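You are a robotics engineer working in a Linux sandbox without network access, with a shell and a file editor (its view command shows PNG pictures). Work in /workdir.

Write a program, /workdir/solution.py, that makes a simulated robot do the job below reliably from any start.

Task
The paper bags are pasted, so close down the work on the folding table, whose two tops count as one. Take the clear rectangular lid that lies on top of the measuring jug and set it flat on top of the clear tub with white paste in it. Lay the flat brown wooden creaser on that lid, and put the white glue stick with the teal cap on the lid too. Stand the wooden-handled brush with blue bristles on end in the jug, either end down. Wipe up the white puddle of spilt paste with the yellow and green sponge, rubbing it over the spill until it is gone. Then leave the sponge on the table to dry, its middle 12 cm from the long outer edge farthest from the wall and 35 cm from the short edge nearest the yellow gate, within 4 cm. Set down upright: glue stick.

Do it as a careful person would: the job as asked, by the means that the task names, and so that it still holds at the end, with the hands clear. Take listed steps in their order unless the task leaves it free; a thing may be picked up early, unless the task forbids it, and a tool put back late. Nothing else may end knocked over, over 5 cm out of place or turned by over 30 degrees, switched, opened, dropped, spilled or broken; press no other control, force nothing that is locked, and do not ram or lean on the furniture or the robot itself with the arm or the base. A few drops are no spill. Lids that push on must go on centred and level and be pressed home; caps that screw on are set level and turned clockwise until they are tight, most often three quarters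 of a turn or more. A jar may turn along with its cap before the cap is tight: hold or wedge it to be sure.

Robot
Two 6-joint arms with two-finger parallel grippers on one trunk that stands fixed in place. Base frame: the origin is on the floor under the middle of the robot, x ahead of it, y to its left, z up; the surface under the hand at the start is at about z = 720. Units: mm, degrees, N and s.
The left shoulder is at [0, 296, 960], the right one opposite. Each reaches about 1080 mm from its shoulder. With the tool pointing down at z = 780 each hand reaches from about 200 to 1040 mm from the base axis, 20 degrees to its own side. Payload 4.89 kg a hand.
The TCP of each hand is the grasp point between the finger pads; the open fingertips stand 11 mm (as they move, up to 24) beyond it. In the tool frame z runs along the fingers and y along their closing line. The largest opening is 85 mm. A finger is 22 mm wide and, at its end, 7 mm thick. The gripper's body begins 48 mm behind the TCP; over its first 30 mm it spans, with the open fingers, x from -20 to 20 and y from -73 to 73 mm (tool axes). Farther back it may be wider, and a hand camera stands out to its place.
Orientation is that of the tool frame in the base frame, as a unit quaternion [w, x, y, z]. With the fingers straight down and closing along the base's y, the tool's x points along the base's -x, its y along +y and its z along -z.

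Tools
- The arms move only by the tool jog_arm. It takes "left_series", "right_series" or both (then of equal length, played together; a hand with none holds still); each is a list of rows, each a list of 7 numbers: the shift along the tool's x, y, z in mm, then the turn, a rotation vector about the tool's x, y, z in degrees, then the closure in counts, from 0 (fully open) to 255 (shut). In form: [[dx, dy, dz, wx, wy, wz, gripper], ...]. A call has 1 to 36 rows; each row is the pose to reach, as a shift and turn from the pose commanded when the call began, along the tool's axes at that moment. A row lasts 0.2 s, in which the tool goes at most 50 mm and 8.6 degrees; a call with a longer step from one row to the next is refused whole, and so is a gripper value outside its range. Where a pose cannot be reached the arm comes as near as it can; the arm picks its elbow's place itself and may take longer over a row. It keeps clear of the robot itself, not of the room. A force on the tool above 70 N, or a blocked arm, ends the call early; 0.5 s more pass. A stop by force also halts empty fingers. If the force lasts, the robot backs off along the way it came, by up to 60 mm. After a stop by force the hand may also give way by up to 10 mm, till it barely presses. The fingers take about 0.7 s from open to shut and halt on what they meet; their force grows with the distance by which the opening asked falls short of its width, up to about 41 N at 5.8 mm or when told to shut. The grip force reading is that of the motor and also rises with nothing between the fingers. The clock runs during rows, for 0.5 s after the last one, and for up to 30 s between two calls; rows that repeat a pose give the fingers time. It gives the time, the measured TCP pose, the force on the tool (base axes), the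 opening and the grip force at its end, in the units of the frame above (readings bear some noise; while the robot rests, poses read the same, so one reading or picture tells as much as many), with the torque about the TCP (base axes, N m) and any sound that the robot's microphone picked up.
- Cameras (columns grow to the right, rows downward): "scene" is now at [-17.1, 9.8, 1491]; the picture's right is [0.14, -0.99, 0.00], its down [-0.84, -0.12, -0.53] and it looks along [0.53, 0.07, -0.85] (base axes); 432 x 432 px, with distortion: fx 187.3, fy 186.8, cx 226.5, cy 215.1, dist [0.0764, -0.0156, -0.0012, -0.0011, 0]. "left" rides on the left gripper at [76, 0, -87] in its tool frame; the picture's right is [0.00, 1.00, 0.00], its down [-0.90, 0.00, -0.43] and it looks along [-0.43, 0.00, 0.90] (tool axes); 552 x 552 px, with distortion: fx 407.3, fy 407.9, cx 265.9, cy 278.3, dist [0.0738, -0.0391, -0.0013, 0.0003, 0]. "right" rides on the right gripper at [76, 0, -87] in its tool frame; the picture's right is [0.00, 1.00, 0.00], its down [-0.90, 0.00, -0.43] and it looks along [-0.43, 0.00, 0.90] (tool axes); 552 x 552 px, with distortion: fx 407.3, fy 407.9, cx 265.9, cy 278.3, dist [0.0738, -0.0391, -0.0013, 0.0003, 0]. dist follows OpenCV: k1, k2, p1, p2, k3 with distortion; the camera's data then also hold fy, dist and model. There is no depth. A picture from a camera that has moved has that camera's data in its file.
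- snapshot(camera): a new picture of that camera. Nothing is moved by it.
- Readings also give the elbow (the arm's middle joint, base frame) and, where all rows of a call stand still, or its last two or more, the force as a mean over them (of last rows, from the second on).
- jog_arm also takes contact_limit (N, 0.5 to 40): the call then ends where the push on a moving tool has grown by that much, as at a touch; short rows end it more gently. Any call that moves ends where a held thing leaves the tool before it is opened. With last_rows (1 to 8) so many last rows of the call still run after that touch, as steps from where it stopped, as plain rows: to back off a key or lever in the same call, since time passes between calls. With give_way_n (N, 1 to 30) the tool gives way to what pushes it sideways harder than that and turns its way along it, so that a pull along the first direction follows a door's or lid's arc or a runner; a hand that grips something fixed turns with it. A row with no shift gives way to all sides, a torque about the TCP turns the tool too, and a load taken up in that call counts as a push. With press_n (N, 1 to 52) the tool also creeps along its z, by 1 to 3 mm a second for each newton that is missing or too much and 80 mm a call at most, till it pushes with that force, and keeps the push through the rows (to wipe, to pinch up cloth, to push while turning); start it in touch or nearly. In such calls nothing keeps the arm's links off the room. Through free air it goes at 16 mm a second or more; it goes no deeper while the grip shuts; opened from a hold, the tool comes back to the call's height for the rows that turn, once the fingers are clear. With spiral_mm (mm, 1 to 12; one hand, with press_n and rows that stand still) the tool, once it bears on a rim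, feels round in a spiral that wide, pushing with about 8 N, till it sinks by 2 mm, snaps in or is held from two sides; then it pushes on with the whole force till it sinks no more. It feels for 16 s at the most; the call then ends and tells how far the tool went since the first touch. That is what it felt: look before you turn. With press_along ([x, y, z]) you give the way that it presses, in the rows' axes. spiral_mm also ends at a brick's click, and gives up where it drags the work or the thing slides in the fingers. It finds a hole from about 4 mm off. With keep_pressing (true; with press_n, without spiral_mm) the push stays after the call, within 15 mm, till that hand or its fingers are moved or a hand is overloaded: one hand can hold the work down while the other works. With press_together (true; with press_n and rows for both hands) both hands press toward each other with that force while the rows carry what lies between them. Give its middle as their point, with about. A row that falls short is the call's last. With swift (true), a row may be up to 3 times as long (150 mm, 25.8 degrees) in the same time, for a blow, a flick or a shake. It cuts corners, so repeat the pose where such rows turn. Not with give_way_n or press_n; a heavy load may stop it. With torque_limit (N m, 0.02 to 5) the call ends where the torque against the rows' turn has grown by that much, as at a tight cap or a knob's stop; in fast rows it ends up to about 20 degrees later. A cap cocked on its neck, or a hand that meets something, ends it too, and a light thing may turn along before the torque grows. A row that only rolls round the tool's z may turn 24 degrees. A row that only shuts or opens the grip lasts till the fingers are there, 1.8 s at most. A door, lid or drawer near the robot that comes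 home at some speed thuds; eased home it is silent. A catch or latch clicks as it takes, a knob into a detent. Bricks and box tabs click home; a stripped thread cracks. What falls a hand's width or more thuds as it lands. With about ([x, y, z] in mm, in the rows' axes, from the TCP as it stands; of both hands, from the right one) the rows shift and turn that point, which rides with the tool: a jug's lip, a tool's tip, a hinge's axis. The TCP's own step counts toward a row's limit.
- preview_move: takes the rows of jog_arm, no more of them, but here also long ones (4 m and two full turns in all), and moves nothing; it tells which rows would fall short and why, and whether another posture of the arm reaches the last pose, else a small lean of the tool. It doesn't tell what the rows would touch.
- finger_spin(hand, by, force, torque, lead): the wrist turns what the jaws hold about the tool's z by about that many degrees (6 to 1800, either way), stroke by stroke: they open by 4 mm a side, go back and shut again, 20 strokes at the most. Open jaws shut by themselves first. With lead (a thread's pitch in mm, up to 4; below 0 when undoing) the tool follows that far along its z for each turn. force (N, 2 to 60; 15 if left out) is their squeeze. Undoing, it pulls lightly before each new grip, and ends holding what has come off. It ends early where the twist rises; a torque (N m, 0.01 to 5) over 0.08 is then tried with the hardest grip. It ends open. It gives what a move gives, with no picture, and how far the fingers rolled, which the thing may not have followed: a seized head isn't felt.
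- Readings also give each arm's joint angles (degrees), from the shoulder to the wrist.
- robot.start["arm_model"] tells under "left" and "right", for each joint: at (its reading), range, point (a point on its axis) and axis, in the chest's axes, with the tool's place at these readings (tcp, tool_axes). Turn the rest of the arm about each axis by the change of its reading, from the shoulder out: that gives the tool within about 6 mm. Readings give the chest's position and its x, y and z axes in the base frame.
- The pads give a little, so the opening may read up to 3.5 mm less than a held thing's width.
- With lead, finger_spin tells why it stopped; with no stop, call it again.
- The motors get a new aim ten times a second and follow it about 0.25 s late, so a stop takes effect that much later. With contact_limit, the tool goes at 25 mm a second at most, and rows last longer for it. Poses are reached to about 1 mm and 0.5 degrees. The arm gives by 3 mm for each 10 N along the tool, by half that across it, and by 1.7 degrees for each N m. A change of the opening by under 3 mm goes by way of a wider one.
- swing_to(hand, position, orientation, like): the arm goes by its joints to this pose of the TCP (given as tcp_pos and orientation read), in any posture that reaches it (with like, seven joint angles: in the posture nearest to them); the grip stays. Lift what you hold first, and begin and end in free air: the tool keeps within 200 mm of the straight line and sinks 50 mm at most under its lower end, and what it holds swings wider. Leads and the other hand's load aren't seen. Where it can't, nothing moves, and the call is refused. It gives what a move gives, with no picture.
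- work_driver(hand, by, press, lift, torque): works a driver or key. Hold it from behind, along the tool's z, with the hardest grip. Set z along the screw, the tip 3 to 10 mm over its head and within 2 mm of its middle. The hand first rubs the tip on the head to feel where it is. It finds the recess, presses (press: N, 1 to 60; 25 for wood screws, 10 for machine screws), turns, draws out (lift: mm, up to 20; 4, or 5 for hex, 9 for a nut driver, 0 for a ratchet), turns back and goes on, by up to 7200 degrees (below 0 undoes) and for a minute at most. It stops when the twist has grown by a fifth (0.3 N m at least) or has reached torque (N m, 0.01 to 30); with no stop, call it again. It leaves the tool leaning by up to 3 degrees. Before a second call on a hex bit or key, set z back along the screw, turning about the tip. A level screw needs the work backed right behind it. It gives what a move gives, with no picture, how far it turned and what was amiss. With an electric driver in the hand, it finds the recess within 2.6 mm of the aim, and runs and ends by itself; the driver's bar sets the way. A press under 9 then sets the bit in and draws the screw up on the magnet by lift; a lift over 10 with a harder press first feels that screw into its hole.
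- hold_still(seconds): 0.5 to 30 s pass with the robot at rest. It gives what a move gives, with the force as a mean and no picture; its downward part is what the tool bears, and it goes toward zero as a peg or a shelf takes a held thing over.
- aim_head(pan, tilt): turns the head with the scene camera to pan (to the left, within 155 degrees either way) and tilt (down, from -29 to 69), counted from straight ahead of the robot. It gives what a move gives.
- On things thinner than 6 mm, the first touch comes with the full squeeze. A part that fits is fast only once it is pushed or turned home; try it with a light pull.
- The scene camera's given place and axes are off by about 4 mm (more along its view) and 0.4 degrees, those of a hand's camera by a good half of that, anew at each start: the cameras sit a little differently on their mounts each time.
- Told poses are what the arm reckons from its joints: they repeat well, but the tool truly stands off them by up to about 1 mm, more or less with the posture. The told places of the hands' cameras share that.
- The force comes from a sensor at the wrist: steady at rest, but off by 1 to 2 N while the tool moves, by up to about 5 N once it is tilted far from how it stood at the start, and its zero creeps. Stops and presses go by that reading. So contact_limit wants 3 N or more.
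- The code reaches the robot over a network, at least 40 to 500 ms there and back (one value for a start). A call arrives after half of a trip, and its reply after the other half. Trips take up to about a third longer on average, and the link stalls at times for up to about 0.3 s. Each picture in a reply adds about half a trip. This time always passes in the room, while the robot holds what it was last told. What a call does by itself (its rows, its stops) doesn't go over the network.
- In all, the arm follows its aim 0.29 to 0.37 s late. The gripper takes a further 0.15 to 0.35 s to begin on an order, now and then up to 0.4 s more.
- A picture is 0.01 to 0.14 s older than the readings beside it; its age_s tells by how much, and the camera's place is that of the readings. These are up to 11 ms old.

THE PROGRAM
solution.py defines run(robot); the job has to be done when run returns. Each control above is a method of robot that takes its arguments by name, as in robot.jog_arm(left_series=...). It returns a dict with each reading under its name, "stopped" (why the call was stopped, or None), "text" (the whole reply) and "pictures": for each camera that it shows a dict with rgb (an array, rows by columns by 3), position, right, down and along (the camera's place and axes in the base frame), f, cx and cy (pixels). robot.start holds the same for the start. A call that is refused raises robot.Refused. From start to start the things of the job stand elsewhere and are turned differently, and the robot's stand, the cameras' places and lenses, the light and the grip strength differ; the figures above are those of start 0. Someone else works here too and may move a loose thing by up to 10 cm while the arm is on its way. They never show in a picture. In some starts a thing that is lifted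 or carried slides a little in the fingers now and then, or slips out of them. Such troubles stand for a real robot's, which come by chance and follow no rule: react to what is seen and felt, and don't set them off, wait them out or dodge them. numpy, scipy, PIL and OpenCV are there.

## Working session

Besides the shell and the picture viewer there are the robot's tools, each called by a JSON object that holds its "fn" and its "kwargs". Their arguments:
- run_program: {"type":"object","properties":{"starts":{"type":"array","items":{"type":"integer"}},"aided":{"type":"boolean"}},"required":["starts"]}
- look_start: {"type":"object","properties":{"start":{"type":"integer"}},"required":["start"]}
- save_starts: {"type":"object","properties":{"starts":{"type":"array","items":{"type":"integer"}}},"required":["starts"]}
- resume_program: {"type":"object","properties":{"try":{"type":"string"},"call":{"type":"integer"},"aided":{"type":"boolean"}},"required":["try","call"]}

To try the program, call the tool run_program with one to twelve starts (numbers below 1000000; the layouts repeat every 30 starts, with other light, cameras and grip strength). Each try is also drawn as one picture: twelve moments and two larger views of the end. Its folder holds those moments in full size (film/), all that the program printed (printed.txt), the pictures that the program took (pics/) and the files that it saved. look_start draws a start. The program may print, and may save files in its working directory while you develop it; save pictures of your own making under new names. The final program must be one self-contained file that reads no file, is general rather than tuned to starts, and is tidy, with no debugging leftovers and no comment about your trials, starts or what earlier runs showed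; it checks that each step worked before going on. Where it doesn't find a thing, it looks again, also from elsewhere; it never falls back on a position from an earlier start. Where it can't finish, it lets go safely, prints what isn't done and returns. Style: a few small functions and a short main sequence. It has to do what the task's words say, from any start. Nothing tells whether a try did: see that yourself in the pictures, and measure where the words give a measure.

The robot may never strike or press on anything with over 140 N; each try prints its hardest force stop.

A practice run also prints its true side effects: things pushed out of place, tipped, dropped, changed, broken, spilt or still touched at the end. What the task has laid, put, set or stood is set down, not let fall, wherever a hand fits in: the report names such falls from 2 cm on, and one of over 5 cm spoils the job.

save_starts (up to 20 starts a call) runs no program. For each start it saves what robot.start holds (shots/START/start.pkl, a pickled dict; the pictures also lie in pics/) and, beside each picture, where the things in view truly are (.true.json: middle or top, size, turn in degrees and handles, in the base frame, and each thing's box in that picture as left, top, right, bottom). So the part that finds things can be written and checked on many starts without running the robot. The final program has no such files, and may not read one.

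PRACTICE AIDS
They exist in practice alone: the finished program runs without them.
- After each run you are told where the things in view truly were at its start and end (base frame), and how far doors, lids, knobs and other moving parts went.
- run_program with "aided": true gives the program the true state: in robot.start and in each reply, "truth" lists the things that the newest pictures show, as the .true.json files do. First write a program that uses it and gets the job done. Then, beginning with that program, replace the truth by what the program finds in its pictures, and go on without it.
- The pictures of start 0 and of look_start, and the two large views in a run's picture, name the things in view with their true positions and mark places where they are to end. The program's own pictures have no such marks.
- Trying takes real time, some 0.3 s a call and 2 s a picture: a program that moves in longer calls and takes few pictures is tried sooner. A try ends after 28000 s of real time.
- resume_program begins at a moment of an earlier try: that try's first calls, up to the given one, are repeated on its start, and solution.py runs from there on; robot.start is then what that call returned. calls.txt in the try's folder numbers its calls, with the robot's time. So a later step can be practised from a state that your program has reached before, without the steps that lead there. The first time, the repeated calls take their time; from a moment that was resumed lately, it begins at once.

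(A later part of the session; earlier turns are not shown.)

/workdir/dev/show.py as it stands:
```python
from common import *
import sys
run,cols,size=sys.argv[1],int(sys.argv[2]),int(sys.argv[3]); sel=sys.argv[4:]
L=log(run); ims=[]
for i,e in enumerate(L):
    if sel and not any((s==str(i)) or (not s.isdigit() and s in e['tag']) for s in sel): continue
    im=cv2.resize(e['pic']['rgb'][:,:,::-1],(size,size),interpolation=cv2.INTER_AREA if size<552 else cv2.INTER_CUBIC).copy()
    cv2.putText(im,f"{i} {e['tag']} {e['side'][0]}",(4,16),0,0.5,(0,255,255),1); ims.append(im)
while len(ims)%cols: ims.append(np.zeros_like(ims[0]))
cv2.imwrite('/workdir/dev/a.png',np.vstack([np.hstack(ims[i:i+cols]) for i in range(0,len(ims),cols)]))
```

```bash
cd /workdir && grep -n -B4 -A8 "slipped" runs/011_start1/debug.txt runs/011_start7/debug.txt runs/016_start40/debug.txt | grep -v PIC | cut -d/ -f2- | sed 's/.debug.txt//' | cut -c1-170
```

```text
011_start1-31-[42] feel_down -0.3
011_start1-32-[44]     #19 r 2 rows  -> [482.3, -303.1, 891.8, 85.5, 0.3] F [0.1, 0.0, -0.1] w 26.0 0.0  
011_start1-33-[45]     #20 r 2 rows  -> [482.4, -303.1, 892.2, 85.5, 0.3] F [0.0, 0.3, -0.1] w 2.3 29.4  
011_start1-34-[51]     #21 r 25 rows  -> [674.2, 155.7, 843.6, 83.5, -0.2] F [-0.2, 0.3, -0.1] w 0.0 27.2 stopped in row 25 (right hand): the held thing left the tool; th
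011_start1:35:[51] PRINT Trying again: the lid slipped out of the fingers
011_start1-36-[53]     #22 r 2 rows  -> [674.2, 155.7, 843.6, 83.5, -0.2] F [0.2, 0.4, -0.1] w 26.0 0.0  
011_start1-37-[54]     #23 r 4 rows  -> [674.2, 155.7, 893.5, 83.5, -0.2] F [0.6, 0.2, -0.5] w 26.0 0.1  
011_start1-38-[59]     #24 r 19 rows  -> [419.9, -459.3, 1081.4, -0.2, -0.2] F [0.0, 0.0, -0.4] w 85.1 0.2  
011_start1-39-[62]     #25 l 15 rows  -> [792.7, 138.4, 977.7, -11.4, -13.0] F [-0.3, 0.1, -0.7] w 85.1 0.1  
011_start1-41-[62] spot tub form0 score 2.07 [738.9, 148.0, 720.0, 83.3, 0.0]
011_start1-42-[62] spot lid form0 score 1.80 [749.0, 154.3, 773.0, 83.2, 0.0]
011_start1-43-[64]     #27 l 4 rows  -> [801.8, 144.2, 978.3, -10.4, -13.0] F [0.1, 0.5, -0.1] w 85.1 0.2  
--
011_start1-195-[246] feel_down -0.1
011_start1-196-[247]     #115 r 2 rows  -> [597.6, -11.4, 746.8, 38.0, -30.1] F [0.3, 0.4, -1.8] w 44.4 0.0  
011_start1-197-[248]     #116 r 2 rows  -> [597.6, -11.3, 746.8, 38.0, -30.1] F [0.4, 0.4, -1.0] w 17.7 34.5  
011_start1-198-[252]     #117 r 21 rows  -> [627.3, -217.7, 922.7, 11.1, -29.9] F [1.0, -0.5, -1.4] w 0.0 28.2 stopped in row 18 (right hand): the held thing left the too
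011_start1:199:[252] PRINT Trying again: the brush slipped out of the fingers
011_start1-200-[254]     #118 r 2 rows  -> [627.4, -216.2, 922.3, 11.2, -29.9] F [0.4, 0.0, -1.5] w 44.4 0.0  
011_start1-201-[255]     #119 r 3 rows  -> [651.0, -211.6, 965.7, 11.2, -29.9] F [0.5, 0.1, -2.0] w 44.9 0.0  
011_start1-202-[257]     #120 r 7 rows  -> [602.1, -311.1, 1053.2, -2.7, -13.0] F [0.3, 0.2, -0.9] w 84.9 0.2  
011_start1-204-[257] spot jug form0 score 3.84 [547.2, -308.3, 720.0, 0.2, 0.0]
011_start1-205-[260]     #122 r 6 rows  -> [595.1, -228.7, 1094.6, 6.3, -12.8] F [0.4, -0.3, -0.5] w 84.9 0.0  
011_start1-207-[260] spot brush form0 score 2.60 [560.7, -139.6, 720.0, 22.0, 0.0]
--
011_start1-216-[269] feel_down -0.2
011_start1-217-[270]     #129 r 2 rows  -> [642.0, -103.3, 746.9, 24.1, -29.9] F [0.5, 0.2, -1.9] w 44.9 0.0  
011_start1-218-[272]     #130 r 2 rows  -> [642.1, -103.3, 746.8, 24.1, -29.9] F [0.9, 0.3, -1.9] w 17.7 34.2  
011_start1-219-[274]     #131 r 18 rows  -> [642.4, -105.0, 916.7, 23.9, -29.4] F [0.6, 0.1, -1.0] w 0.0 28.3 stopped in row 10 (right hand): the held thing left the tool
011_start1:220:[274] PRINT Trying again: the brush slipped out of the fingers
011_start1-221-[276]     #132 r 2 rows  -> [642.3, -104.6, 916.2, 24.1, -29.5] F [0.0, 0.4, -1.7] w 43.9 0.1  
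011_start1-222-[278]     #133 r 4 rows  -> [664.9, -94.4, 959.8, 24.1, -29.5] F [0.2, 0.3, -1.3] w 43.9 0.1  
011_start1-223-[280]     #134 r 9 rows  -> [600.8, -311.6, 1053.0, -2.7, -13.0] F [0.5, 0.2, -0.5] w 85.1 0.1  
011_start1-225-[280] spot jug form0 score 3.90 [547.3, -308.1, 720.0, -0.2, 0.0]
011_start1-226-[283]     #136 r 8 rows  -> [614.9, -125.5, 1088.6, 15.6, -13.0] F [0.4, 0.2, -0.9] w 85.1 0.0  
011_start1-228-[283] spot brush form0 score 3.25 [569.9, -136.9, 720.0, 24.0, 0.0]
--
011_start7-162-[194] spot jug NONE
011_start7-163-[194] PRINT Trying again: the jug was not found
011_start7-164-[199]     #99 r 22 rows  -> [483.1, -61.3, 836.4, 92.0, -26.2] F [-0.1, 0.7, -0.5] w 0.0 17.9 stopped in row 19 (right hand): the held thing left the tool;
011_start7:165:[199] PRINT Trying again: the brush slipped out of the fingers
011_start7-166-[201]     #100 r 2 rows  -> [483.2, -62.2, 836.7, 91.9, -26.2] F [0.3, 0.3, -0.8] w 44.6 0.1  
011_start7-167-[202]     #101 r 3 rows  -> [482.5, -40.3, 882.1, 91.9, -26.2] F [0.0, 0.3, -1.0] w 44.6 0.1  
011_start7-168-[206]     #102 r 16 rows  -> [717.7, -73.3, 1052.7, 17.4, -12.9] F [-1.2, 0.4, -0.7] w 85.1 0.1  
011_start7-170-[206] spot jug form0 score 2.49 [666.1, -90.5, 720.0, -0.1, 0.0]
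011_start7-171-[209]     #104 r 8 rows  -> [538.1, -131.1, 1002.6, 17.4, -12.9] F [-0.5, 0.7, -0.2] w 85.1 0.0  
011_start7-173-[209] spot brush form0 score 2.08 [500.8, -142.2, 720.0, 84.0, 0.0]
--
011_start7-219-[269] spot jug NONE
011_start7-220-[269] PRINT Trying again: the jug was not found
011_start7-221-[274]     #136 r 21 rows  -> [516.0, -53.5, 774.7, 84.1, -45.1] F [0.5, -0.3, -1.3] w 17.5 22.2  
011_start7-222-[276]     #137 r 15 rows {'contact_limit': 4} -> [514.0, -54.1, 753.4, 83.6, -45.2] F [0.0, 0.2, 0.6] w 0.0 18.0 stopped in row 3 (right hand): the force o
011_start7:223:[276] PRINT Trying again: the brush slipped out of the fingers
011_start7-224-[278]     #138 r 2 rows  -> [513.9, -54.0, 753.2, 83.6, -45.1] F [0.1, 0.3, -0.8] w 44.6 0.0  
011_start7-225-[280]     #139 r 4 rows  -> [517.1, -18.8, 788.6, 83.6, -45.1] F [0.3, -0.1, -1.2] w 44.6 0.1  
011_start7-226-[284]     #140 r 17 rows  -> [718.8, -74.9, 1053.1, 17.4, -13.3] F [-0.8, 0.1, -0.8] w 85.1 0.1  
011_start7-228-[284] spot jug form0 score 2.47 [666.0, -90.6, 720.0, 1.6, 0.0]
011_start7-229-[284] PRINT Not done: brush in the jug (it did not work in several tries)
011_start7-230-[287]     #142 r 14 rows  -> [419.8, -459.3, 1079.4, 0.1, 0.1] F [-0.5, 0.4, -0.2] w 85.1 0.0  
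011_start7-231-[290]     #143 l 10 rows  -> [583.4, 257.0, 977.8, -3.0, -13.0] F [-0.2, 0.3, -0.3] w 85.1 0.0  
--
016_start40-49-[88]     #32 r 19 rows  -> [742.8, 1.7, 845.4, 57.4, -0.1] F [0.0, 0.0, 0.4] w 2.3 26.0  
016_start40-51-[88] still_there tub True [(1.3, 2.9), (0.95, 7.2)]
016_start40-52-[92]     #34 r 15 rows {'contact_limit': 4} -> [742.5, 1.2, 803.9, 57.0, 0.2] F [0.2, 0.1, 2.4] w 0.0 25.8 stopped in row 7 (right hand): the force on the 
016_start40:53:[92] PRINT Trying again: the lid slipped out of the fingers
016_start40-54-[94]     #35 r 2 rows  -> [742.4, 1.2, 804.0, 57.0, 0.2] F [-0.6, 0.5, 0.5] w 26.1 0.0  
016_start40-55-[96]     #36 r 3 rows  -> [742.5, 1.5, 853.4, 57.0, 0.3] F [0.0, -0.4, 0.1] w 26.1 0.1  
016_start40-56-[99]     #37 r 10 rows  -> [711.5, 48.4, 983.9, 26.6, -7.3] F [0.5, -0.3, -0.5] w 85.0 0.0  
016_start40-58-[99] spot tub form0 score 2.08 [687.6, 36.1, 720.0, 57.3, 0.0]
016_start40-59-[99] spot lid form0 score 1.42 [699.2, 28.5, 773.0, 56.7, 0.0]
016_start40-60-[102]     #39 r 4 rows  -> [723.4, 39.8, 984.1, 25.0, -7.1] F [-0.1, -0.3, 0.0] w 85.0 0.1  
```

```bash
cd /workdir && for s in 1 6 19; do echo == $s; sed -n '/INJECTED/,/spot jug/p' runs/017_start$s/debug.txt | grep -v "PIC\|spot tub" | cut -c1-150 | head -28; done; cd dev; python show.py 017_start16 3 480 23 24 25 26 37 41
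```

```text
== 1
[148] INJECTED DROP [805.5, 260.1, 903.5, -18.3, 0.1]
[149]     #65 l 2 rows  -> [805.5, 260.1, 903.5, -18.3, 0.1] F [-0.6, 0.6, 0.3] w 0.0 22.5  
[149] PRINT Trying again: the glue stick slipped out of the fingers
[151]     #66 l 2 rows  -> [806.2, 260.3, 903.5, -18.3, -0.1] F [0.1, 0.6, -0.2] w 54.7 0.1  
[152]     #67 l 3 rows  -> [805.8, 260.4, 953.6, -18.3, -0.1] F [-0.4, -0.2, -0.2] w 54.7 0.0  
[154]     #68 l 6 rows  -> [792.7, 137.1, 977.9, -11.1, -13.0] F [0.1, 0.2, -0.3] w 84.9 0.0  
[154] spot lid form0 score 1.82 [740.3, 147.4, 773.0, 83.5, 0.0]
[154] spot glue stick form0 score 3.20 [808.4, 264.6, 720.0, 0.0, 0.0]
[157]     #70 l 7 rows  -> [832.7, 264.4, 1012.0, -1.7, -7.0] F [-0.3, 0.0, -0.3] w 84.9 0.0  
[157] spot glue stick form0 score 3.00 [807.6, 262.4, 720.0, 0.0, 0.0]
[157] plan_grip glue stick left cost 1266 [807.6, 262.4, 802.7, -105.0, 0.0] gaps [26. 20. inf 36. inf inf 27.] w25
[164]     #72 l 19 rows  -> [808.5, 261.8, 852.5, -105.1, 0.2] F [-0.4, -0.2, -0.1] w 54.7 0.0  
[164] still_there glue stick True [(2.02, 4.3)]
[168]     #74 l 7 rows {'contact_limit': 4} -> [807.5, 262.7, 802.9, -105.1, -0.2] F [0.0, -0.1, 0.3] w 54.7 0.1  
[168] feel_down None
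[169]     #75 l 2 rows  -> [807.5, 262.7, 803.0, -105.1, -0.2] F [-0.2, -0.1, 0.3] w 24.8 34.8  
[174]     #76 l 20 rows  -> [736.5, 111.6, 903.9, -21.4, 0.1] F [-0.4, 0.3, -0.2] w 24.8 34.9  
[174] still_there lid True [(2.03, 1.6)]
[178]     #78 l 15 rows {'contact_limit': 4} -> [736.1, 111.8, 859.0, -21.1, 0.1] F [-0.3, 0.0, 1.2] w 24.8 35.2 stopped in row 9 (left hand): the for
[178] feel_down -0.2
[180]     #79 l 2 rows  -> [736.2, 111.8, 859.1, -21.1, 0.1] F [-0.8, 0.1, -0.1] w 55.2 0.1  
[181]     #80 l 4 rows  -> [736.3, 111.5, 909.0, -21.1, 0.1] F [0.0, 0.0, -0.3] w 55.2 0.0  
[183]     #81 l 7 rows  -> [792.6, 137.3, 978.7, -11.6, -13.2] F [-0.1, -0.2, -0.3] w 85.1 0.0  
[183] spot lid form0 score 1.84 [740.3, 147.8, 773.0, 83.4, 0.0]
[183] spot glue stick form0 score 3.44 [738.0, 112.1, 776.5, 0.0, 0.0]
[188]     #83 l 15 rows  -> [419.9, 459.8, 1079.2, 0.0, -0.2] F [-0.1, 0.2, 0.1] w 85.1 0.1  
[190]     #84 r 9 rows  -> [603.3, -308.8, 1052.7, -2.4, -13.1] F [0.0, -0.3, -0.9] w 85.1 0.1  
[190] spot jug form0 score 2.28 [548.8, -305.7, 720.0, -0.2, 0.0]
== 6
[141] INJECTED DROP [752.0, 244.4, 904.5, 38.1, 0.1]
[142]     #65 l 2 rows  -> [752.0, 244.4, 904.5, 38.1, 0.1] F [0.0, 0.6, 0.4] w 0.0 17.6  
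[142] PRINT Trying again: the glue stick slipped out of the fingers
[144]     #66 l 2 rows  -> [752.0, 244.4, 904.5, 38.1, 0.1] F [0.3, 0.9, 0.5] w 55.2 0.1  
[146]     #67 l 4 rows  -> [752.2, 244.4, 954.0, 38.1, 0.1] F [0.0, 0.4, -0.1] w 55.2 0.0  
[149]     #68 l 13 rows  -> [419.8, 460.2, 1079.6, 0.1, -0.0] F [0.1, 0.5, 0.0] w 85.2 0.0  
[153]     #69 r 15 rows  -> [759.5, -114.2, 978.3, 13.4, -13.3] F [0.0, 0.0, -1.3] w 85.2 0.0  
[153] spot lid form0 score 1.89 [703.7, -125.6, 773.0, 100.2, 0.0]
[153] spot glue stick NONE
[157]     #71 r 15 rows  -> [419.7, -460.3, 1077.9, 0.0, 0.2] F [0.5, 0.7, -0.7] w 85.2 0.0  
[161]     #72 l 13 rows  -> [764.9, 243.0, 1112.8, -3.3, -6.9] F [-0.3, -0.1, 0.5] w 85.2 0.0  
[161] spot glue stick form0 score 5.69 [755.2, 242.7, 720.0, 0.0, 0.0]
[161] plan_grip glue stick left cost 1252 [755.2, 242.7, 802.7, -15.0, 0.0] gaps [204. 196.  inf  inf  inf 134.  83.] w25
[166]     #74 l 9 rows  -> [755.3, 242.5, 853.0, -15.1, -0.2] F [-0.6, 0.5, 0.5] w 55.2 0.0  
[166] still_there glue stick True [(2.83, 0.2)]
[169]     #76 l 7 rows {'contact_limit': 4} -> [755.5, 242.8, 803.0, -15.1, 0.2] F [-0.1, 0.5, 0.2] w 55.2 0.1  
[169] feel_down None
[171]     #77 l 2 rows  -> [755.5, 242.8, 803.1, -15.1, 0.2] F [-0.3, 0.3, 0.7] w 24.8 21.5  
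[176]     #78 l 20 rows  -> [668.8, -76.9, 903.6, 55.3, 0.1] F [0.1, 0.2, -0.3] w 24.8 22.1  
[176] still_there lid True [(1.93, 8.8), (1.89, 6.2)]
[180]     #80 l 15 rows {'contact_limit': 4} -> [670.0, -77.0, 859.1, 55.3, 0.1] F [0.4, 0.3, 1.6] w 24.8 21.2 stopped in row 10 (left hand): the forc
[180] feel_down -0.1
[182]     #81 l 2 rows  -> [670.1, -77.0, 859.2, 55.3, -0.2] F [0.1, 0.4, 0.3] w 54.8 0.0  
[183]     #82 l 3 rows  -> [669.6, -77.1, 909.0, 55.2, -0.3] F [0.0, 0.5, 0.2] w 54.8 0.0  
[187]     #83 l 18 rows  -> [421.0, 460.6, 1081.3, 0.1, -0.1] F [-0.3, 0.5, 0.2] w 85.2 0.0  
[191]     #84 r 15 rows  -> [758.2, -111.8, 977.4, 13.7, -12.9] F [-0.1, 0.5, -2.0] w 85.2 0.0  
[191] spot lid form0 score 1.86 [703.9, -125.8, 773.0, 100.2, 0.0]
[191] spot glue stick form0 score 4.62 [667.1, -80.0, 776.5, 0.0, 0.0]
== 19
[157] INJECTED DROP [683.0, 21.7, 905.5, -17.9, 14.7]
[158]     #65 l 2 rows  -> [683.0, 21.8, 905.5, -18.0, 14.9] F [0.7, 0.5, -0.6] w 0.0 27.7  
[158] PRINT Trying again: the glue stick slipped out of the fingers
[160]     #66 l 2 rows  -> [683.0, 21.8, 905.5, -18.0, 14.9] F [0.6, 0.5, -0.6] w 55.2 0.2  
[162]     #67 l 3 rows  -> [671.1, 25.1, 953.4, -18.0, 14.9] F [0.6, 0.6, -0.2] w 55.2 0.0  
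[164]     #68 l 7 rows  -> [694.0, -7.0, 978.5, -23.6, -13.2] F [0.2, -0.3, 0.9] w 85.2 0.2  
[164] spot lid form0 score 1.80 [642.3, 14.9, 773.0, 90.5, 0.0]
[164] spot glue stick form0 score 2.74 [683.7, 19.2, 776.5, 0.0, 0.0]
[169]     #70 l 16 rows  -> [419.5, 459.6, 1078.7, 0.1, -0.1] F [0.2, -0.6, -0.3] w 85.2 0.1  
[172]     #71 r 10 rows  -> [704.8, -349.7, 1052.7, -5.7, -13.1] F [-0.8, -0.8, 0.3] w 85.2 0.0  
[172] spot jug form0 score 2.51 [651.1, -342.5, 720.0, -1.2, 0.0]
```

View /workdir/dev/a.png

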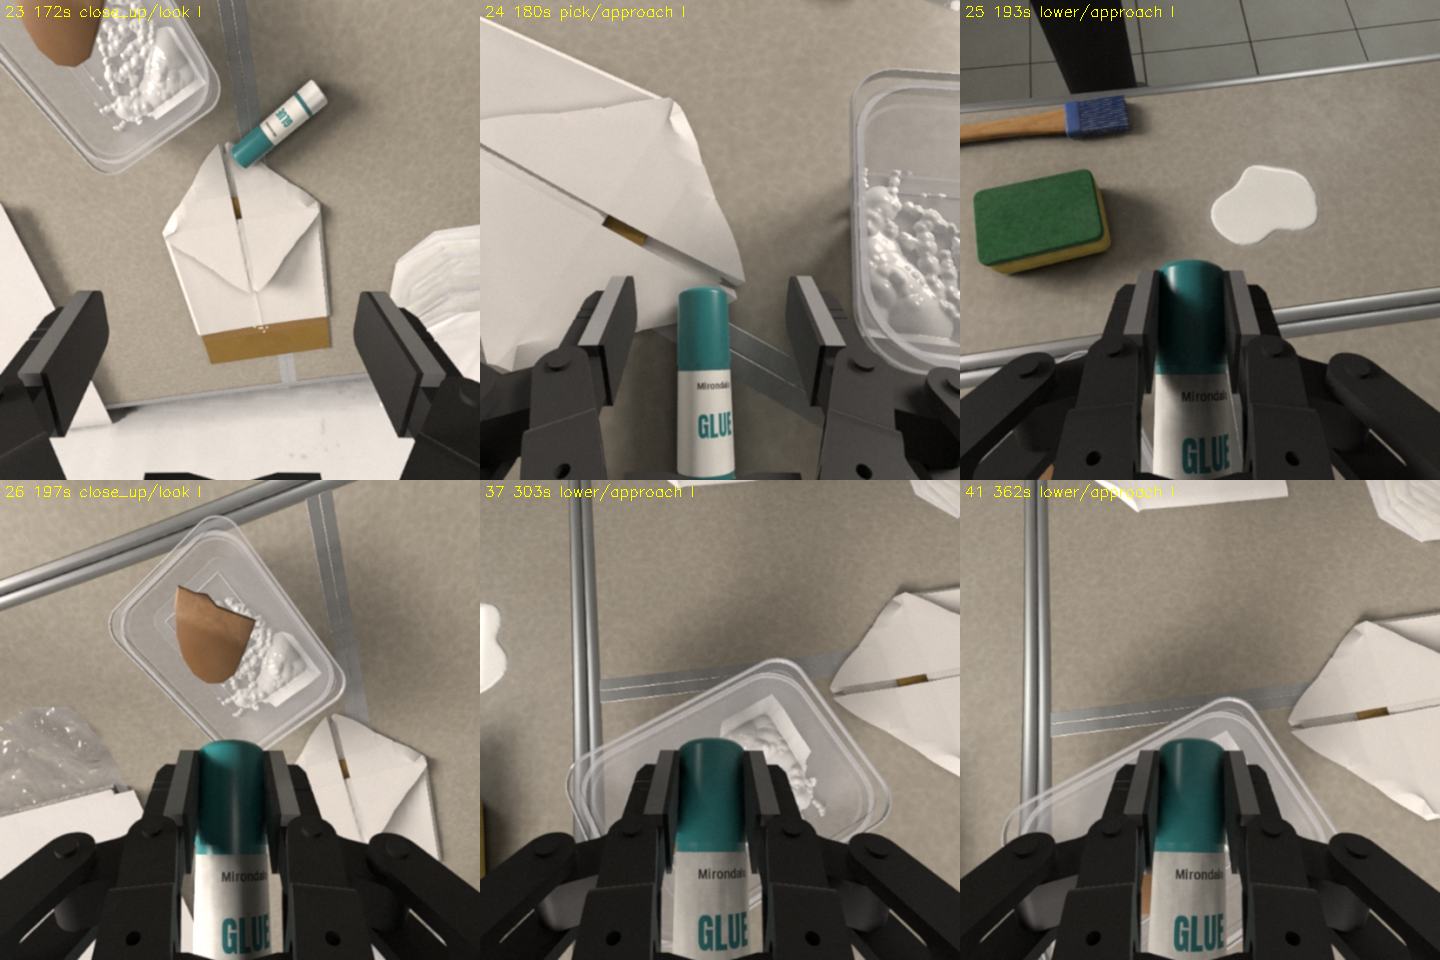

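```bash
cd /workdir && wc -l dev/sol.py && sed -n 1,400p dev/sol.py
```

```text
1035 dev/sol.py
"""Closes down the paper-bag work: lid on the tub, creaser and glue stick on the lid, brush in the jug,
spill wiped up, sponge laid out to dry.

Lengths are in mm and angles in degrees. A point in plan is a complex number x + iy. A pose is
[x, y, z, yaw, pitch]. A hand's own frame has z toward the wrist and y along the closing line, so at
yaw 0 and pitch 0 it points down, and pitch swings its fingers forward.
"""
from collections import defaultdict, namedtuple
from dataclasses import dataclass
from itertools import cycle, product, takewhile

import cv2
import numpy as np
from scipy import fft, ndimage, optimize
from scipy.spatial.transform import Rotation

TABLE = 720.0
TUB_RIM = TABLE + 53
LID_FLOOR = TUB_RIM + 3.5
JUG_FLOOR = TABLE + 4
JUG_RIM = TABLE + 145
PAPER_TOP = TABLE + 130
FREE_AIR = TABLE + 255
TABLE_SIZE = 854 + 1200j
SEAM = 250
DRYING_SPOT = 120 + 350j
CAMERA = np.array([-76.0, 0.0, 87.0])
STATIONS = (470 - 320j, 620 - 320j, 660 - 50j, 470 - 50j, 480 + 250j, 700 + 280j)
DROP = 25
TRIES = 8


class Mishap(Exception):
    """Something went wrong that another try may mend."""


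class Stuck(Exception):
    """Something went wrong that another try will not mend."""


# Geometry

def unit(angle):
    return np.exp(1j * np.radians(angle))


def wrap(angle, period=360):
    return (angle + period / 2) % period - period / 2


def flat(points):
    return points[..., 0] + 1j * points[..., 1]


def solid(xy, z):
    xy, z = np.broadcast_arrays(xy, z)
    return np.stack([xy.real, xy.imag, z], -1)


def pose_at(xy, z, yaw=0.0, pitch=0.0):
    return np.array([xy.real, xy.imag, z, yaw, pitch], float)


def raised(pose, height):
    return pose + [0, 0, height, 0, 0]


def axes(pose):
    a, b = unit(pose[3:])
    return np.array([[a.real * b.real, -a.imag, -a.real * b.imag],
                     [a.imag * b.real, a.real, -a.imag * b.imag],
                     [b.imag, 0, b.real]])


def placed(pose, points):
    """Takes points from the frame of a pose into the base frame."""
    return pose[:3] + np.asarray(points) @ axes(pose).T


def anchored(point, target):
    """The pose, turned like the target, whose own point lies at the target."""
    return np.r_[placed(target, -np.asarray(point)), target[3:]]


def within(pose, xy):
    """Takes points in plan into the frame of a level pose."""
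    return (xy - flat(pose)) / unit(pose[3])


def alike(a, b):
    """Whether two hand poses bring the fingers to the same place."""
    return np.linalg.norm(np.r_[(a - b)[:3], wrap((a - b)[3:], 180)]) < 9


def stepped(start, poses, step):
    """The poses along straight lines from a start through given ones, in steps that fit a row."""
    path = [start]
    for pose in poses:
        change = pose - path[-1]
        count = np.ceil(max(np.linalg.norm(change[:3]) / step, np.hypot(*change[3:]) / 7.5, 1))
        path += list(np.linspace(path[-1], pose, int(count) + 1)[1:])
    return path[1:]


def resampled(ring, step):
    ring = np.r_[ring, ring[0]]
    run = np.r_[0, np.cumsum(abs(np.diff(ring)))]
    return np.interp(np.arange(0, run[-1], step), run, ring)


def rounded(length, width, radius, step=2.0):
    turn = unit(np.arange(90.5, 450))
    corners = (length / 2 - radius) * np.sign(turn.real) + 1j * (width / 2 - radius) * np.sign(turn.imag)
    return resampled(corners + radius * turn, step)


def cornered(length, width, radius):
    """A rounded rectangle whose points lie four times as close in the corners as on the sides."""
    ring = rounded(length, width, radius, 1)
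    in_corner = (abs(ring.real) > length / 2 - radius) & (abs(ring.imag) > width / 2 - radius)
    return ring[in_corner | (np.arange(len(ring)) % 4 == 0)]


def circle(radius, step=2.0):
    return rounded(2 * radius, 2 * radius, radius, step)


def spiral(radius):
    """Points, 7 mm apart, that wind out from the origin in four turns and back in two."""
    turns = np.linspace(0, 6, 300)
    return resampled(radius * np.interp(turns, [0, 4, 6], [0, 1, 0]) * unit(360 * turns), 7)


def spread(patch):
    return abs(patch - patch.mean()).max()


def prism(outline, *heights):
    return np.vstack([solid(outline, z) for z in heights])


def tip(opening):
    """How far the fingertips stand beyond the TCP."""
    return np.sqrt(57.15 ** 2 - (opening / 2 - 6.4) ** 2) - 33.1


def hand_boxes(opening):
    """Opposite corners of each finger's pad and knuckle, then of the palm, the wrist and the camera."""
    y, z = opening / 2, -tip(opening)
    finger = np.array([[[-12, y, z], [12, y + 9, z + 38]], [[-20, y, z + 38], [20, y + 30, 60]]])
    body = [[[-20, -70, 48], [20, 70, 78]], [[-45, -50, 78], [45, 50, 250]], [[-100, -25, 65], [-40, 25, 115]]]
    return np.concatenate([finger, finger * [1, -1, 1], body])


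def clearance(cloud, pose, boxes):
    """How far a cloud of points keeps from boxes that ride with a pose; below 0 it reaches into them."""
    local = ((cloud - pose[:3]) @ axes(pose))[:, None]
    return (abs(local - boxes.mean(1)) - np.ptp(boxes, axis=1) / 2).max(2).min(initial=np.inf)


# The things

Grip = namedtuple("Grip", "pose cost")
Ring = namedtuple("Ring", "line height shine step", defaults=(0, None))
Sighting = namedtuple("Sighting", "score form pose")


@dataclass(eq=False)
class Form:
    """One way in which a thing can rest, in its own frame, whose origin is on what carries it."""
    outline: np.ndarray
    height: float
    levels: tuple = (TABLE,)     # heights at which it may rest
    yaws: range = range(0, 360, 2)
    rings: tuple = ()            # a colourless thing is known by these ...
    quality: float = 0.45        # ... if they stand out this well
    hues: tuple = ()             # a coloured thing is known by these ranges of hue ...
    marks: np.ndarray = None     # ... on a body with these corners ...
    pale: tuple = None           # ... and perhaps a white spot here
    grips: tuple = ()
    width: float = 0.0           # between the pads while it is held
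    opening: float = 85.0
    soft: bool = False
    thin: bool = False           # is taken with the fingertips down on what it lies on
    foot: tuple = None           # the end to stand it on, if it is to be turned up
    reverse: "Form" = None       # the same turned end for end, if either end may be down


def grips(width, spots, depth, yaws, pitches, cost=0):
    """Hand poses whose pads, shut to a width, close on a spot with their lowest corner at a depth."""
    found = []
    for spot, yaw, pitch in product(spots, yaws, pitches):
        lean = unit(pitch).imag
        tips = pose_at(spot + 12 * lean * unit(yaw), depth + 11 * abs(lean), yaw, pitch)
        found.append(Grip(anchored([0, 0, -tip(width)], tips), cost + abs(pitch - pitches[0]) * 4))
    return found


def table_form():
    """The right-hand end of the front top, with its rail; the origin is 125 + 150i from the outer corner."""
    rails = [rounded(SEAM - 2 * inset, 1200 - 2 * inset, 42 - inset, 3) + 450j for inset in (0, 11)]
    return Form(None, 0, yaws=range(-12, 13), rings=[Ring(rail[rail.imag < 150], 0) for rail in rails], quality=0.4)


def creaser_form(side):
    outline = np.array([-24 + 33j, 4 + 34j, 26 + 33j, 37 + 25j, 42 + 13j, 38 - 1j, 28 - 15j, 13 - 24j, -10 - 33j, -26 - 35j])
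    outline = outline.real + 1j * side * outline.imag
    across = grips(67, [-15 - 1j * side], 0.5, (0, 180), (0, 10, -10, 20, -20))
    return Form(outline, 9, (TABLE, LID_FLOOR), hues=[(303, 335)], marks=prism(outline * 0.96, 0, 6),
                grips=across, width=67, thin=True)


def glue_forms():
    ring = circle(11.5, 6)
    lying_cap = np.vstack([np.c_[np.full(len(ring), x), ring.real, ring.imag + 12.5] for x in (9, 47)])
    common = dict(levels=(TABLE, LID_FLOOR), hues=[(158, 190)], width=25, opening=55)
    return [Form(circle(12.5, 8), 97, yaws=range(1), marks=prism(ring, 58, 95),
                 grips=grips(25, [0], 59, range(0, 360, 15), (0, 15, 30)), **common),
            Form(rounded(97, 25, 1, 8), 25, marks=lying_cap, pale=(-15, 0, 20), foot=(-48.5, 0, 12.5),
                 grips=grips(25, [26], 3, (0,), (-45, -35)), **common)]


def sponge_form(width, height):
    outline = rounded(96, width, 10, 8)
    return Form(outline, height, yaws=range(0, 180, 2), hues=[(192, 288)], marks=prism(outline, 4, height),
                grips=grips(0.73 * width, [0], height - 22, (0, 180), (0,)), width=0.73 * width, soft=True)


def brush_form():
    outline = np.array([103 + 7j, -50 + 17j, -103 + 17j, -103 - 17j, -50 - 17j, 103 - 7j])
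    by_handle = grips(17, [82], 1, (0,), (-30, -15, -45)) + grips(17, [66], 1, (0,), (-30, -15, -45), cost=80)
    by_ferrule = grips(35, [54], 1, (0,), (-45, -30), cost=250)
    common = dict(height=11, hues=[(95, 140), (292, 325)], foot=(-103, 0, 5.5), thin=True)
    return Form(outline, marks=prism(outline, 2, 9), grips=by_handle, width=17, opening=44,
                reverse=Form(-outline, grips=by_ferrule, width=35, opening=56, **common), **common)


FORMS = {
    "table": [table_form()],
    "tub": [Form(rounded(172, 127, 29, 10), 53, yaws=range(0, 180, 3), rings=[Ring(rounded(172, 127, 29), 53, 0.5)])],
    "lid": [Form(rounded(183, 133, 22, 10), 7, (JUG_RIM, TUB_RIM, TABLE), range(0, 180, 3),
                 rings=[Ring(cornered(181.5, 132, 21), 6.5, 0.5)], quality=0.43,
                 grips=grips(2.4, [65j, -65j], 3.8, (0, 180), (0,)), width=2.4, opening=26, thin=True)],
    "jug": [Form(circle(63, 10), 145, yaws=range(1), quality=0.27,
                 rings=[Ring(circle(60.5), 145, step=(350, -350, 0)), Ring(circle(48.5), 2, step=(-20, -20, -20))])],
    "creaser": [creaser_form(1), creaser_form(-1)],
    "glue stick": glue_forms(),
    "brush": [brush_form()],
    "sponge": [sponge_form(66, 35), sponge_form(36, 65)],
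}
HOSTS = {"lid": "tub", "creaser": "lid", "glue stick": "lid", "brush": "jug"}


def cloud(sighting):
    """Points that fill the room a thing takes up, down to the table."""
    ring = resampled(sighting.form.outline, 12)
    top = placed(sighting.pose, solid(np.r_[ring, ring[::2] / 2, 0], sighting.form.height))
    points = np.vstack([top - [0, 0, depth] for depth in range(0, 225, 25)])
    return points[points[:, 2] > TABLE]


# Seeing

class View:
    """A picture from a hand's camera, tied to the room."""

    def __init__(self, picture, screens, shift):
        self.eye = picture["position"] + shift
        self.axes = np.array([picture[key] for key in ("right", "down", "along")], float)
        self.lens = np.array([[picture["f"], 0, picture["cx"]], [0, picture["fy"], picture["cy"]], [0, 0, 1]])
        self.distortion = np.asarray(picture["dist"], float)
        self.tone = np.log(cv2.GaussianBlur(picture["rgb"].astype(np.float32), (0, 0), 0.6) + 8)
        red, green, blue = np.moveaxis(self.tone, 2, 0)
        tint, lit = red - green + 1j * (blue - green), green >= np.median(green)
        tint -= np.median(tint.real[lit]) + 1j * np.median(tint.imag[lit])
        self.hue = np.where((abs(tint) > 0.19) & (green > 3.3), np.angle(tint, deg=True) % 360, 0)
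        hidden = np.pad(np.zeros(np.subtract(green.shape, 2), np.uint8), 1, constant_values=1)
        for corners in screens:
            cv2.fillConvexPoly(hidden, cv2.convexHull(self.pixels(corners).astype(np.int32)), 1)
        self.tone[hidden > 0] = np.nan
        self.cut = ndimage.binary_dilation(hidden, iterations=4)

    def pixels(self, points):
        local = (points - self.eye) @ self.axes.T
        x, y = np.moveaxis(np.clip(local[..., :2] / np.maximum(local[..., 2:], 1e-3), -1.2, 1.2), -1, 0)
        k1, k2, p1, p2, k3 = self.distortion
        r = np.minimum(x * x + y * y, 1.3)
        gain = 1 + r * (k1 + r * (k2 + r * k3))
        bent = [x * gain + 2 * p1 * x * y + p2 * (r + 2 * x * x), y * gain + p1 * (r + 2 * y * y) + 2 * p2 * x * y]
        return (np.stack(bent, -1) * np.diag(self.lens)[:2] + self.lens[:2, 2]).astype(np.float32)

    def cast(self, pixels, z):
        """Where the rays through pixels meet a level."""
        straight = cv2.undistortPoints(np.asarray(pixels, float).reshape(-1, 1, 2), self.lens, self.distortion)[:, 0]
        rays = np.c_[straight, np.ones(len(straight))] @ self.axes
        return flat(self.eye) + flat(rays) * (z - self.eye[2]) / np.minimum(rays[:, 2], -0.05)

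    def tones(self, xy, z):
        """Log colours of a 2-D array of points on a level; NaN where they are out of sight."""
        return cv2.remap(self.tone, self.pixels(solid(xy, z)), None, cv2.INTER_LINEAR, borderValue=(np.nan,) * 3)

    def blobs(self, hues):
        """The borders of the patches that have these hues, as pixels."""
        mask = np.any([(self.hue > low) & (self.hue < high) for low, high in hues], 0)
        mask = ndimage.binary_opening(ndimage.binary_closing(mask, iterations=2))
        borders = cv2.findContours(mask.astype(np.uint8), cv2.RETR_EXTERNAL, cv2.CHAIN_APPROX_NONE)[0]
        return [border[:, 0] for border in borders if len(border) > 40]


def grid(centre, half, step=1):
    steps = np.arange(-half, half, step)
    return centre + steps[:, None] + 1j * steps


def line_field(tones, shine):
    """For each point, how clearly a line runs through it (0 to 1), at twice the angle of its normal."""
    tones = cv2.GaussianBlur(tones, (0, 0), 0.8)
    field, power = 0, 1
    for channel in (tones.mean(2) / 0.01, (tones[..., 2] - tones[..., 0]) / 0.006):
        dx, dy = np.nan_to_num(np.gradient(channel))
        field, power = field + (dx + 1j * dy) ** 2, power + dx ** 2 + dy ** 2
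    edge = ndimage.gaussian_filter(field, 1) / ndimage.gaussian_filter(power, 1)
    xx, xy, yy = [ndimage.gaussian_filter(tones[..., 2], 1.3, (2 - k, k), truncate=3) for k in range(3)]
    ridge = np.nan_to_num((yy - xx - 2j * xy) * (xx + yy < 0) / 0.01)
    field = (1 - shine) * edge + shine * ridge / np.sqrt(1 + abs(ridge) ** 2)
    return np.where(np.isnan(tones[..., 0]), np.nan, field)


def step_field(tones, mix):
    """For each point, how clearly a mix of the colours takes a faint step there (0 to 1), and which way is up."""
    dx, dy = np.gradient(cv2.GaussianBlur(tones @ np.float32(mix), (0, 0), 1.8))
    return (dx + 1j * dy) * (2 / (1 + dx ** 2 + dy ** 2))


def ring_layer(view, ring, points, level):
    """The field in which a ring shows, its line, and what the field should be along that line."""
    tones, normals = view.tones(points, level + ring.height), -1j * np.exp(1j * np.angle(np.gradient(ring.line)))
    if ring.step:
        return step_field(tones, ring.step), ring.line, normals
    return line_field(tones, ring.shine), ring.line, normals ** 2


def ring_votes(field, ring, normals, yaws):
    """How well a ring fits a field at every yaw and every second point."""
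    spectrum = fft.fft2(ndimage.gaussian_filter(np.nan_to_num(field), 1.2)[::2, ::2].astype(np.complex64))
    votes = []
    for turn in unit(yaws):
        stamp, at = np.zeros_like(spectrum), np.round(ring * turn / 2)
        np.add.at(stamp, (at.real.astype(int), at.imag.astype(int)), normals * turn ** 2)
        votes.append(fft.ifft2(spectrum * fft.fft2(stamp).conj()).real)
    return np.array(votes)


def match_rings(view, form, level, centre, radius, yaws, share):
    """Yields sightings of a colourless thing, scored by the weaker half of its lines."""
    half = 2 * fft.next_fast_len(int(radius + max(abs(ring.line).max() for ring in form.rings)) // 2 + 4)
    layers = [ring_layer(view, ring, grid(centre, half), level) for ring in form.rings]
    votes, shifts = sum(ring_votes(*layer, yaws) for layer in layers), grid(0, half, 2)
    best = votes.max(0) * (abs(shifts) <= radius)
    peaks = np.argwhere((best == ndimage.maximum_filter(best, 5)) & (best > 0))

    def support(fit):
        turn, size, parts = unit(fit[2]), 1 + 0.025 * np.tanh(fit[3] / 3), []
        for field, ring, normals in layers:
            at = ring * turn * size + flat(fit) + half * (1 + 1j)
            parts.append((ndimage.map_coordinates(field, [at.real, at.imag], order=1) / (normals * turn ** 2)).real)
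        return np.concatenate(parts)

    for i, j in peaks[np.argsort(-best[tuple(peaks.T)])[:4]]:
        fit = np.array([shifts[i, j].real, shifts[i, j].imag, yaws[votes[:, i, j].argmax()], 0.0])
        fit = max(fit + np.array(list(product((-1.5, 0, 1.5), repeat=4))), key=lambda q: np.nansum(support(q)))
        options = dict(initial_simplex=np.vstack([fit, fit + np.eye(4)]), xatol=0.1, fatol=0.2)
        fit = optimize.minimize(lambda q: -np.nansum(support(q)), fit, method="Nelder-Mead", options=options).x
        along = support(fit)
        shown = along[~np.isnan(along)]
        if len(shown) > share * len(along):
            weaker = np.sort(ndimage.uniform_filter1d(shown, 15, mode="wrap"))[:len(shown) // 2]
            yield Sighting(weaker.clip(0).mean() / form.quality, form, pose_at(centre + flat(fit), level, fit[2]))


def match_blobs(view, form, level, yaws, share):
    """Yields sightings of a coloured thing, scored by how well its shadow fits a patch in all directions."""
    ways, turns, eye = unit(np.arange(0, 360, 10)), unit(yaws)[:, None], flat(view.eye)
    zoom = (view.eye[2] - level) / (view.eye[2] - level - form.marks[:, 2])
    for blob in view.blobs(form.hues):
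        border = view.cast(blob, level)
        extents = (border[:, None] / ways).real
        whole = ~view.cut[blob[:, 1], blob[:, 0]][extents.argmax(0)]
        if whole.mean() < share:
            continue
        centres = np.full(turns.shape, border.mean())
        for _ in range(8):
            shadow = eye + (centres + turns * flat(form.marks) - eye) * zoom
            excess = extents.max(0) - (shadow[..., None] / ways).real.max(1)
            excess = np.where(whole, excess, np.maximum(excess, 0))
            centres += 2 * (excess * ways).mean(1, keepdims=True) / zoom.mean()
        error = np.sqrt((excess ** 2).sum(1) / whole.sum())
        if form.pale:
            spot = view.tones(centres + turns * form.pale[0], level + form.pale[2])[:, 0, 2]
            error += 2 * np.nan_to_num(np.fmax.reduce(spot) - spot, nan=1)
```

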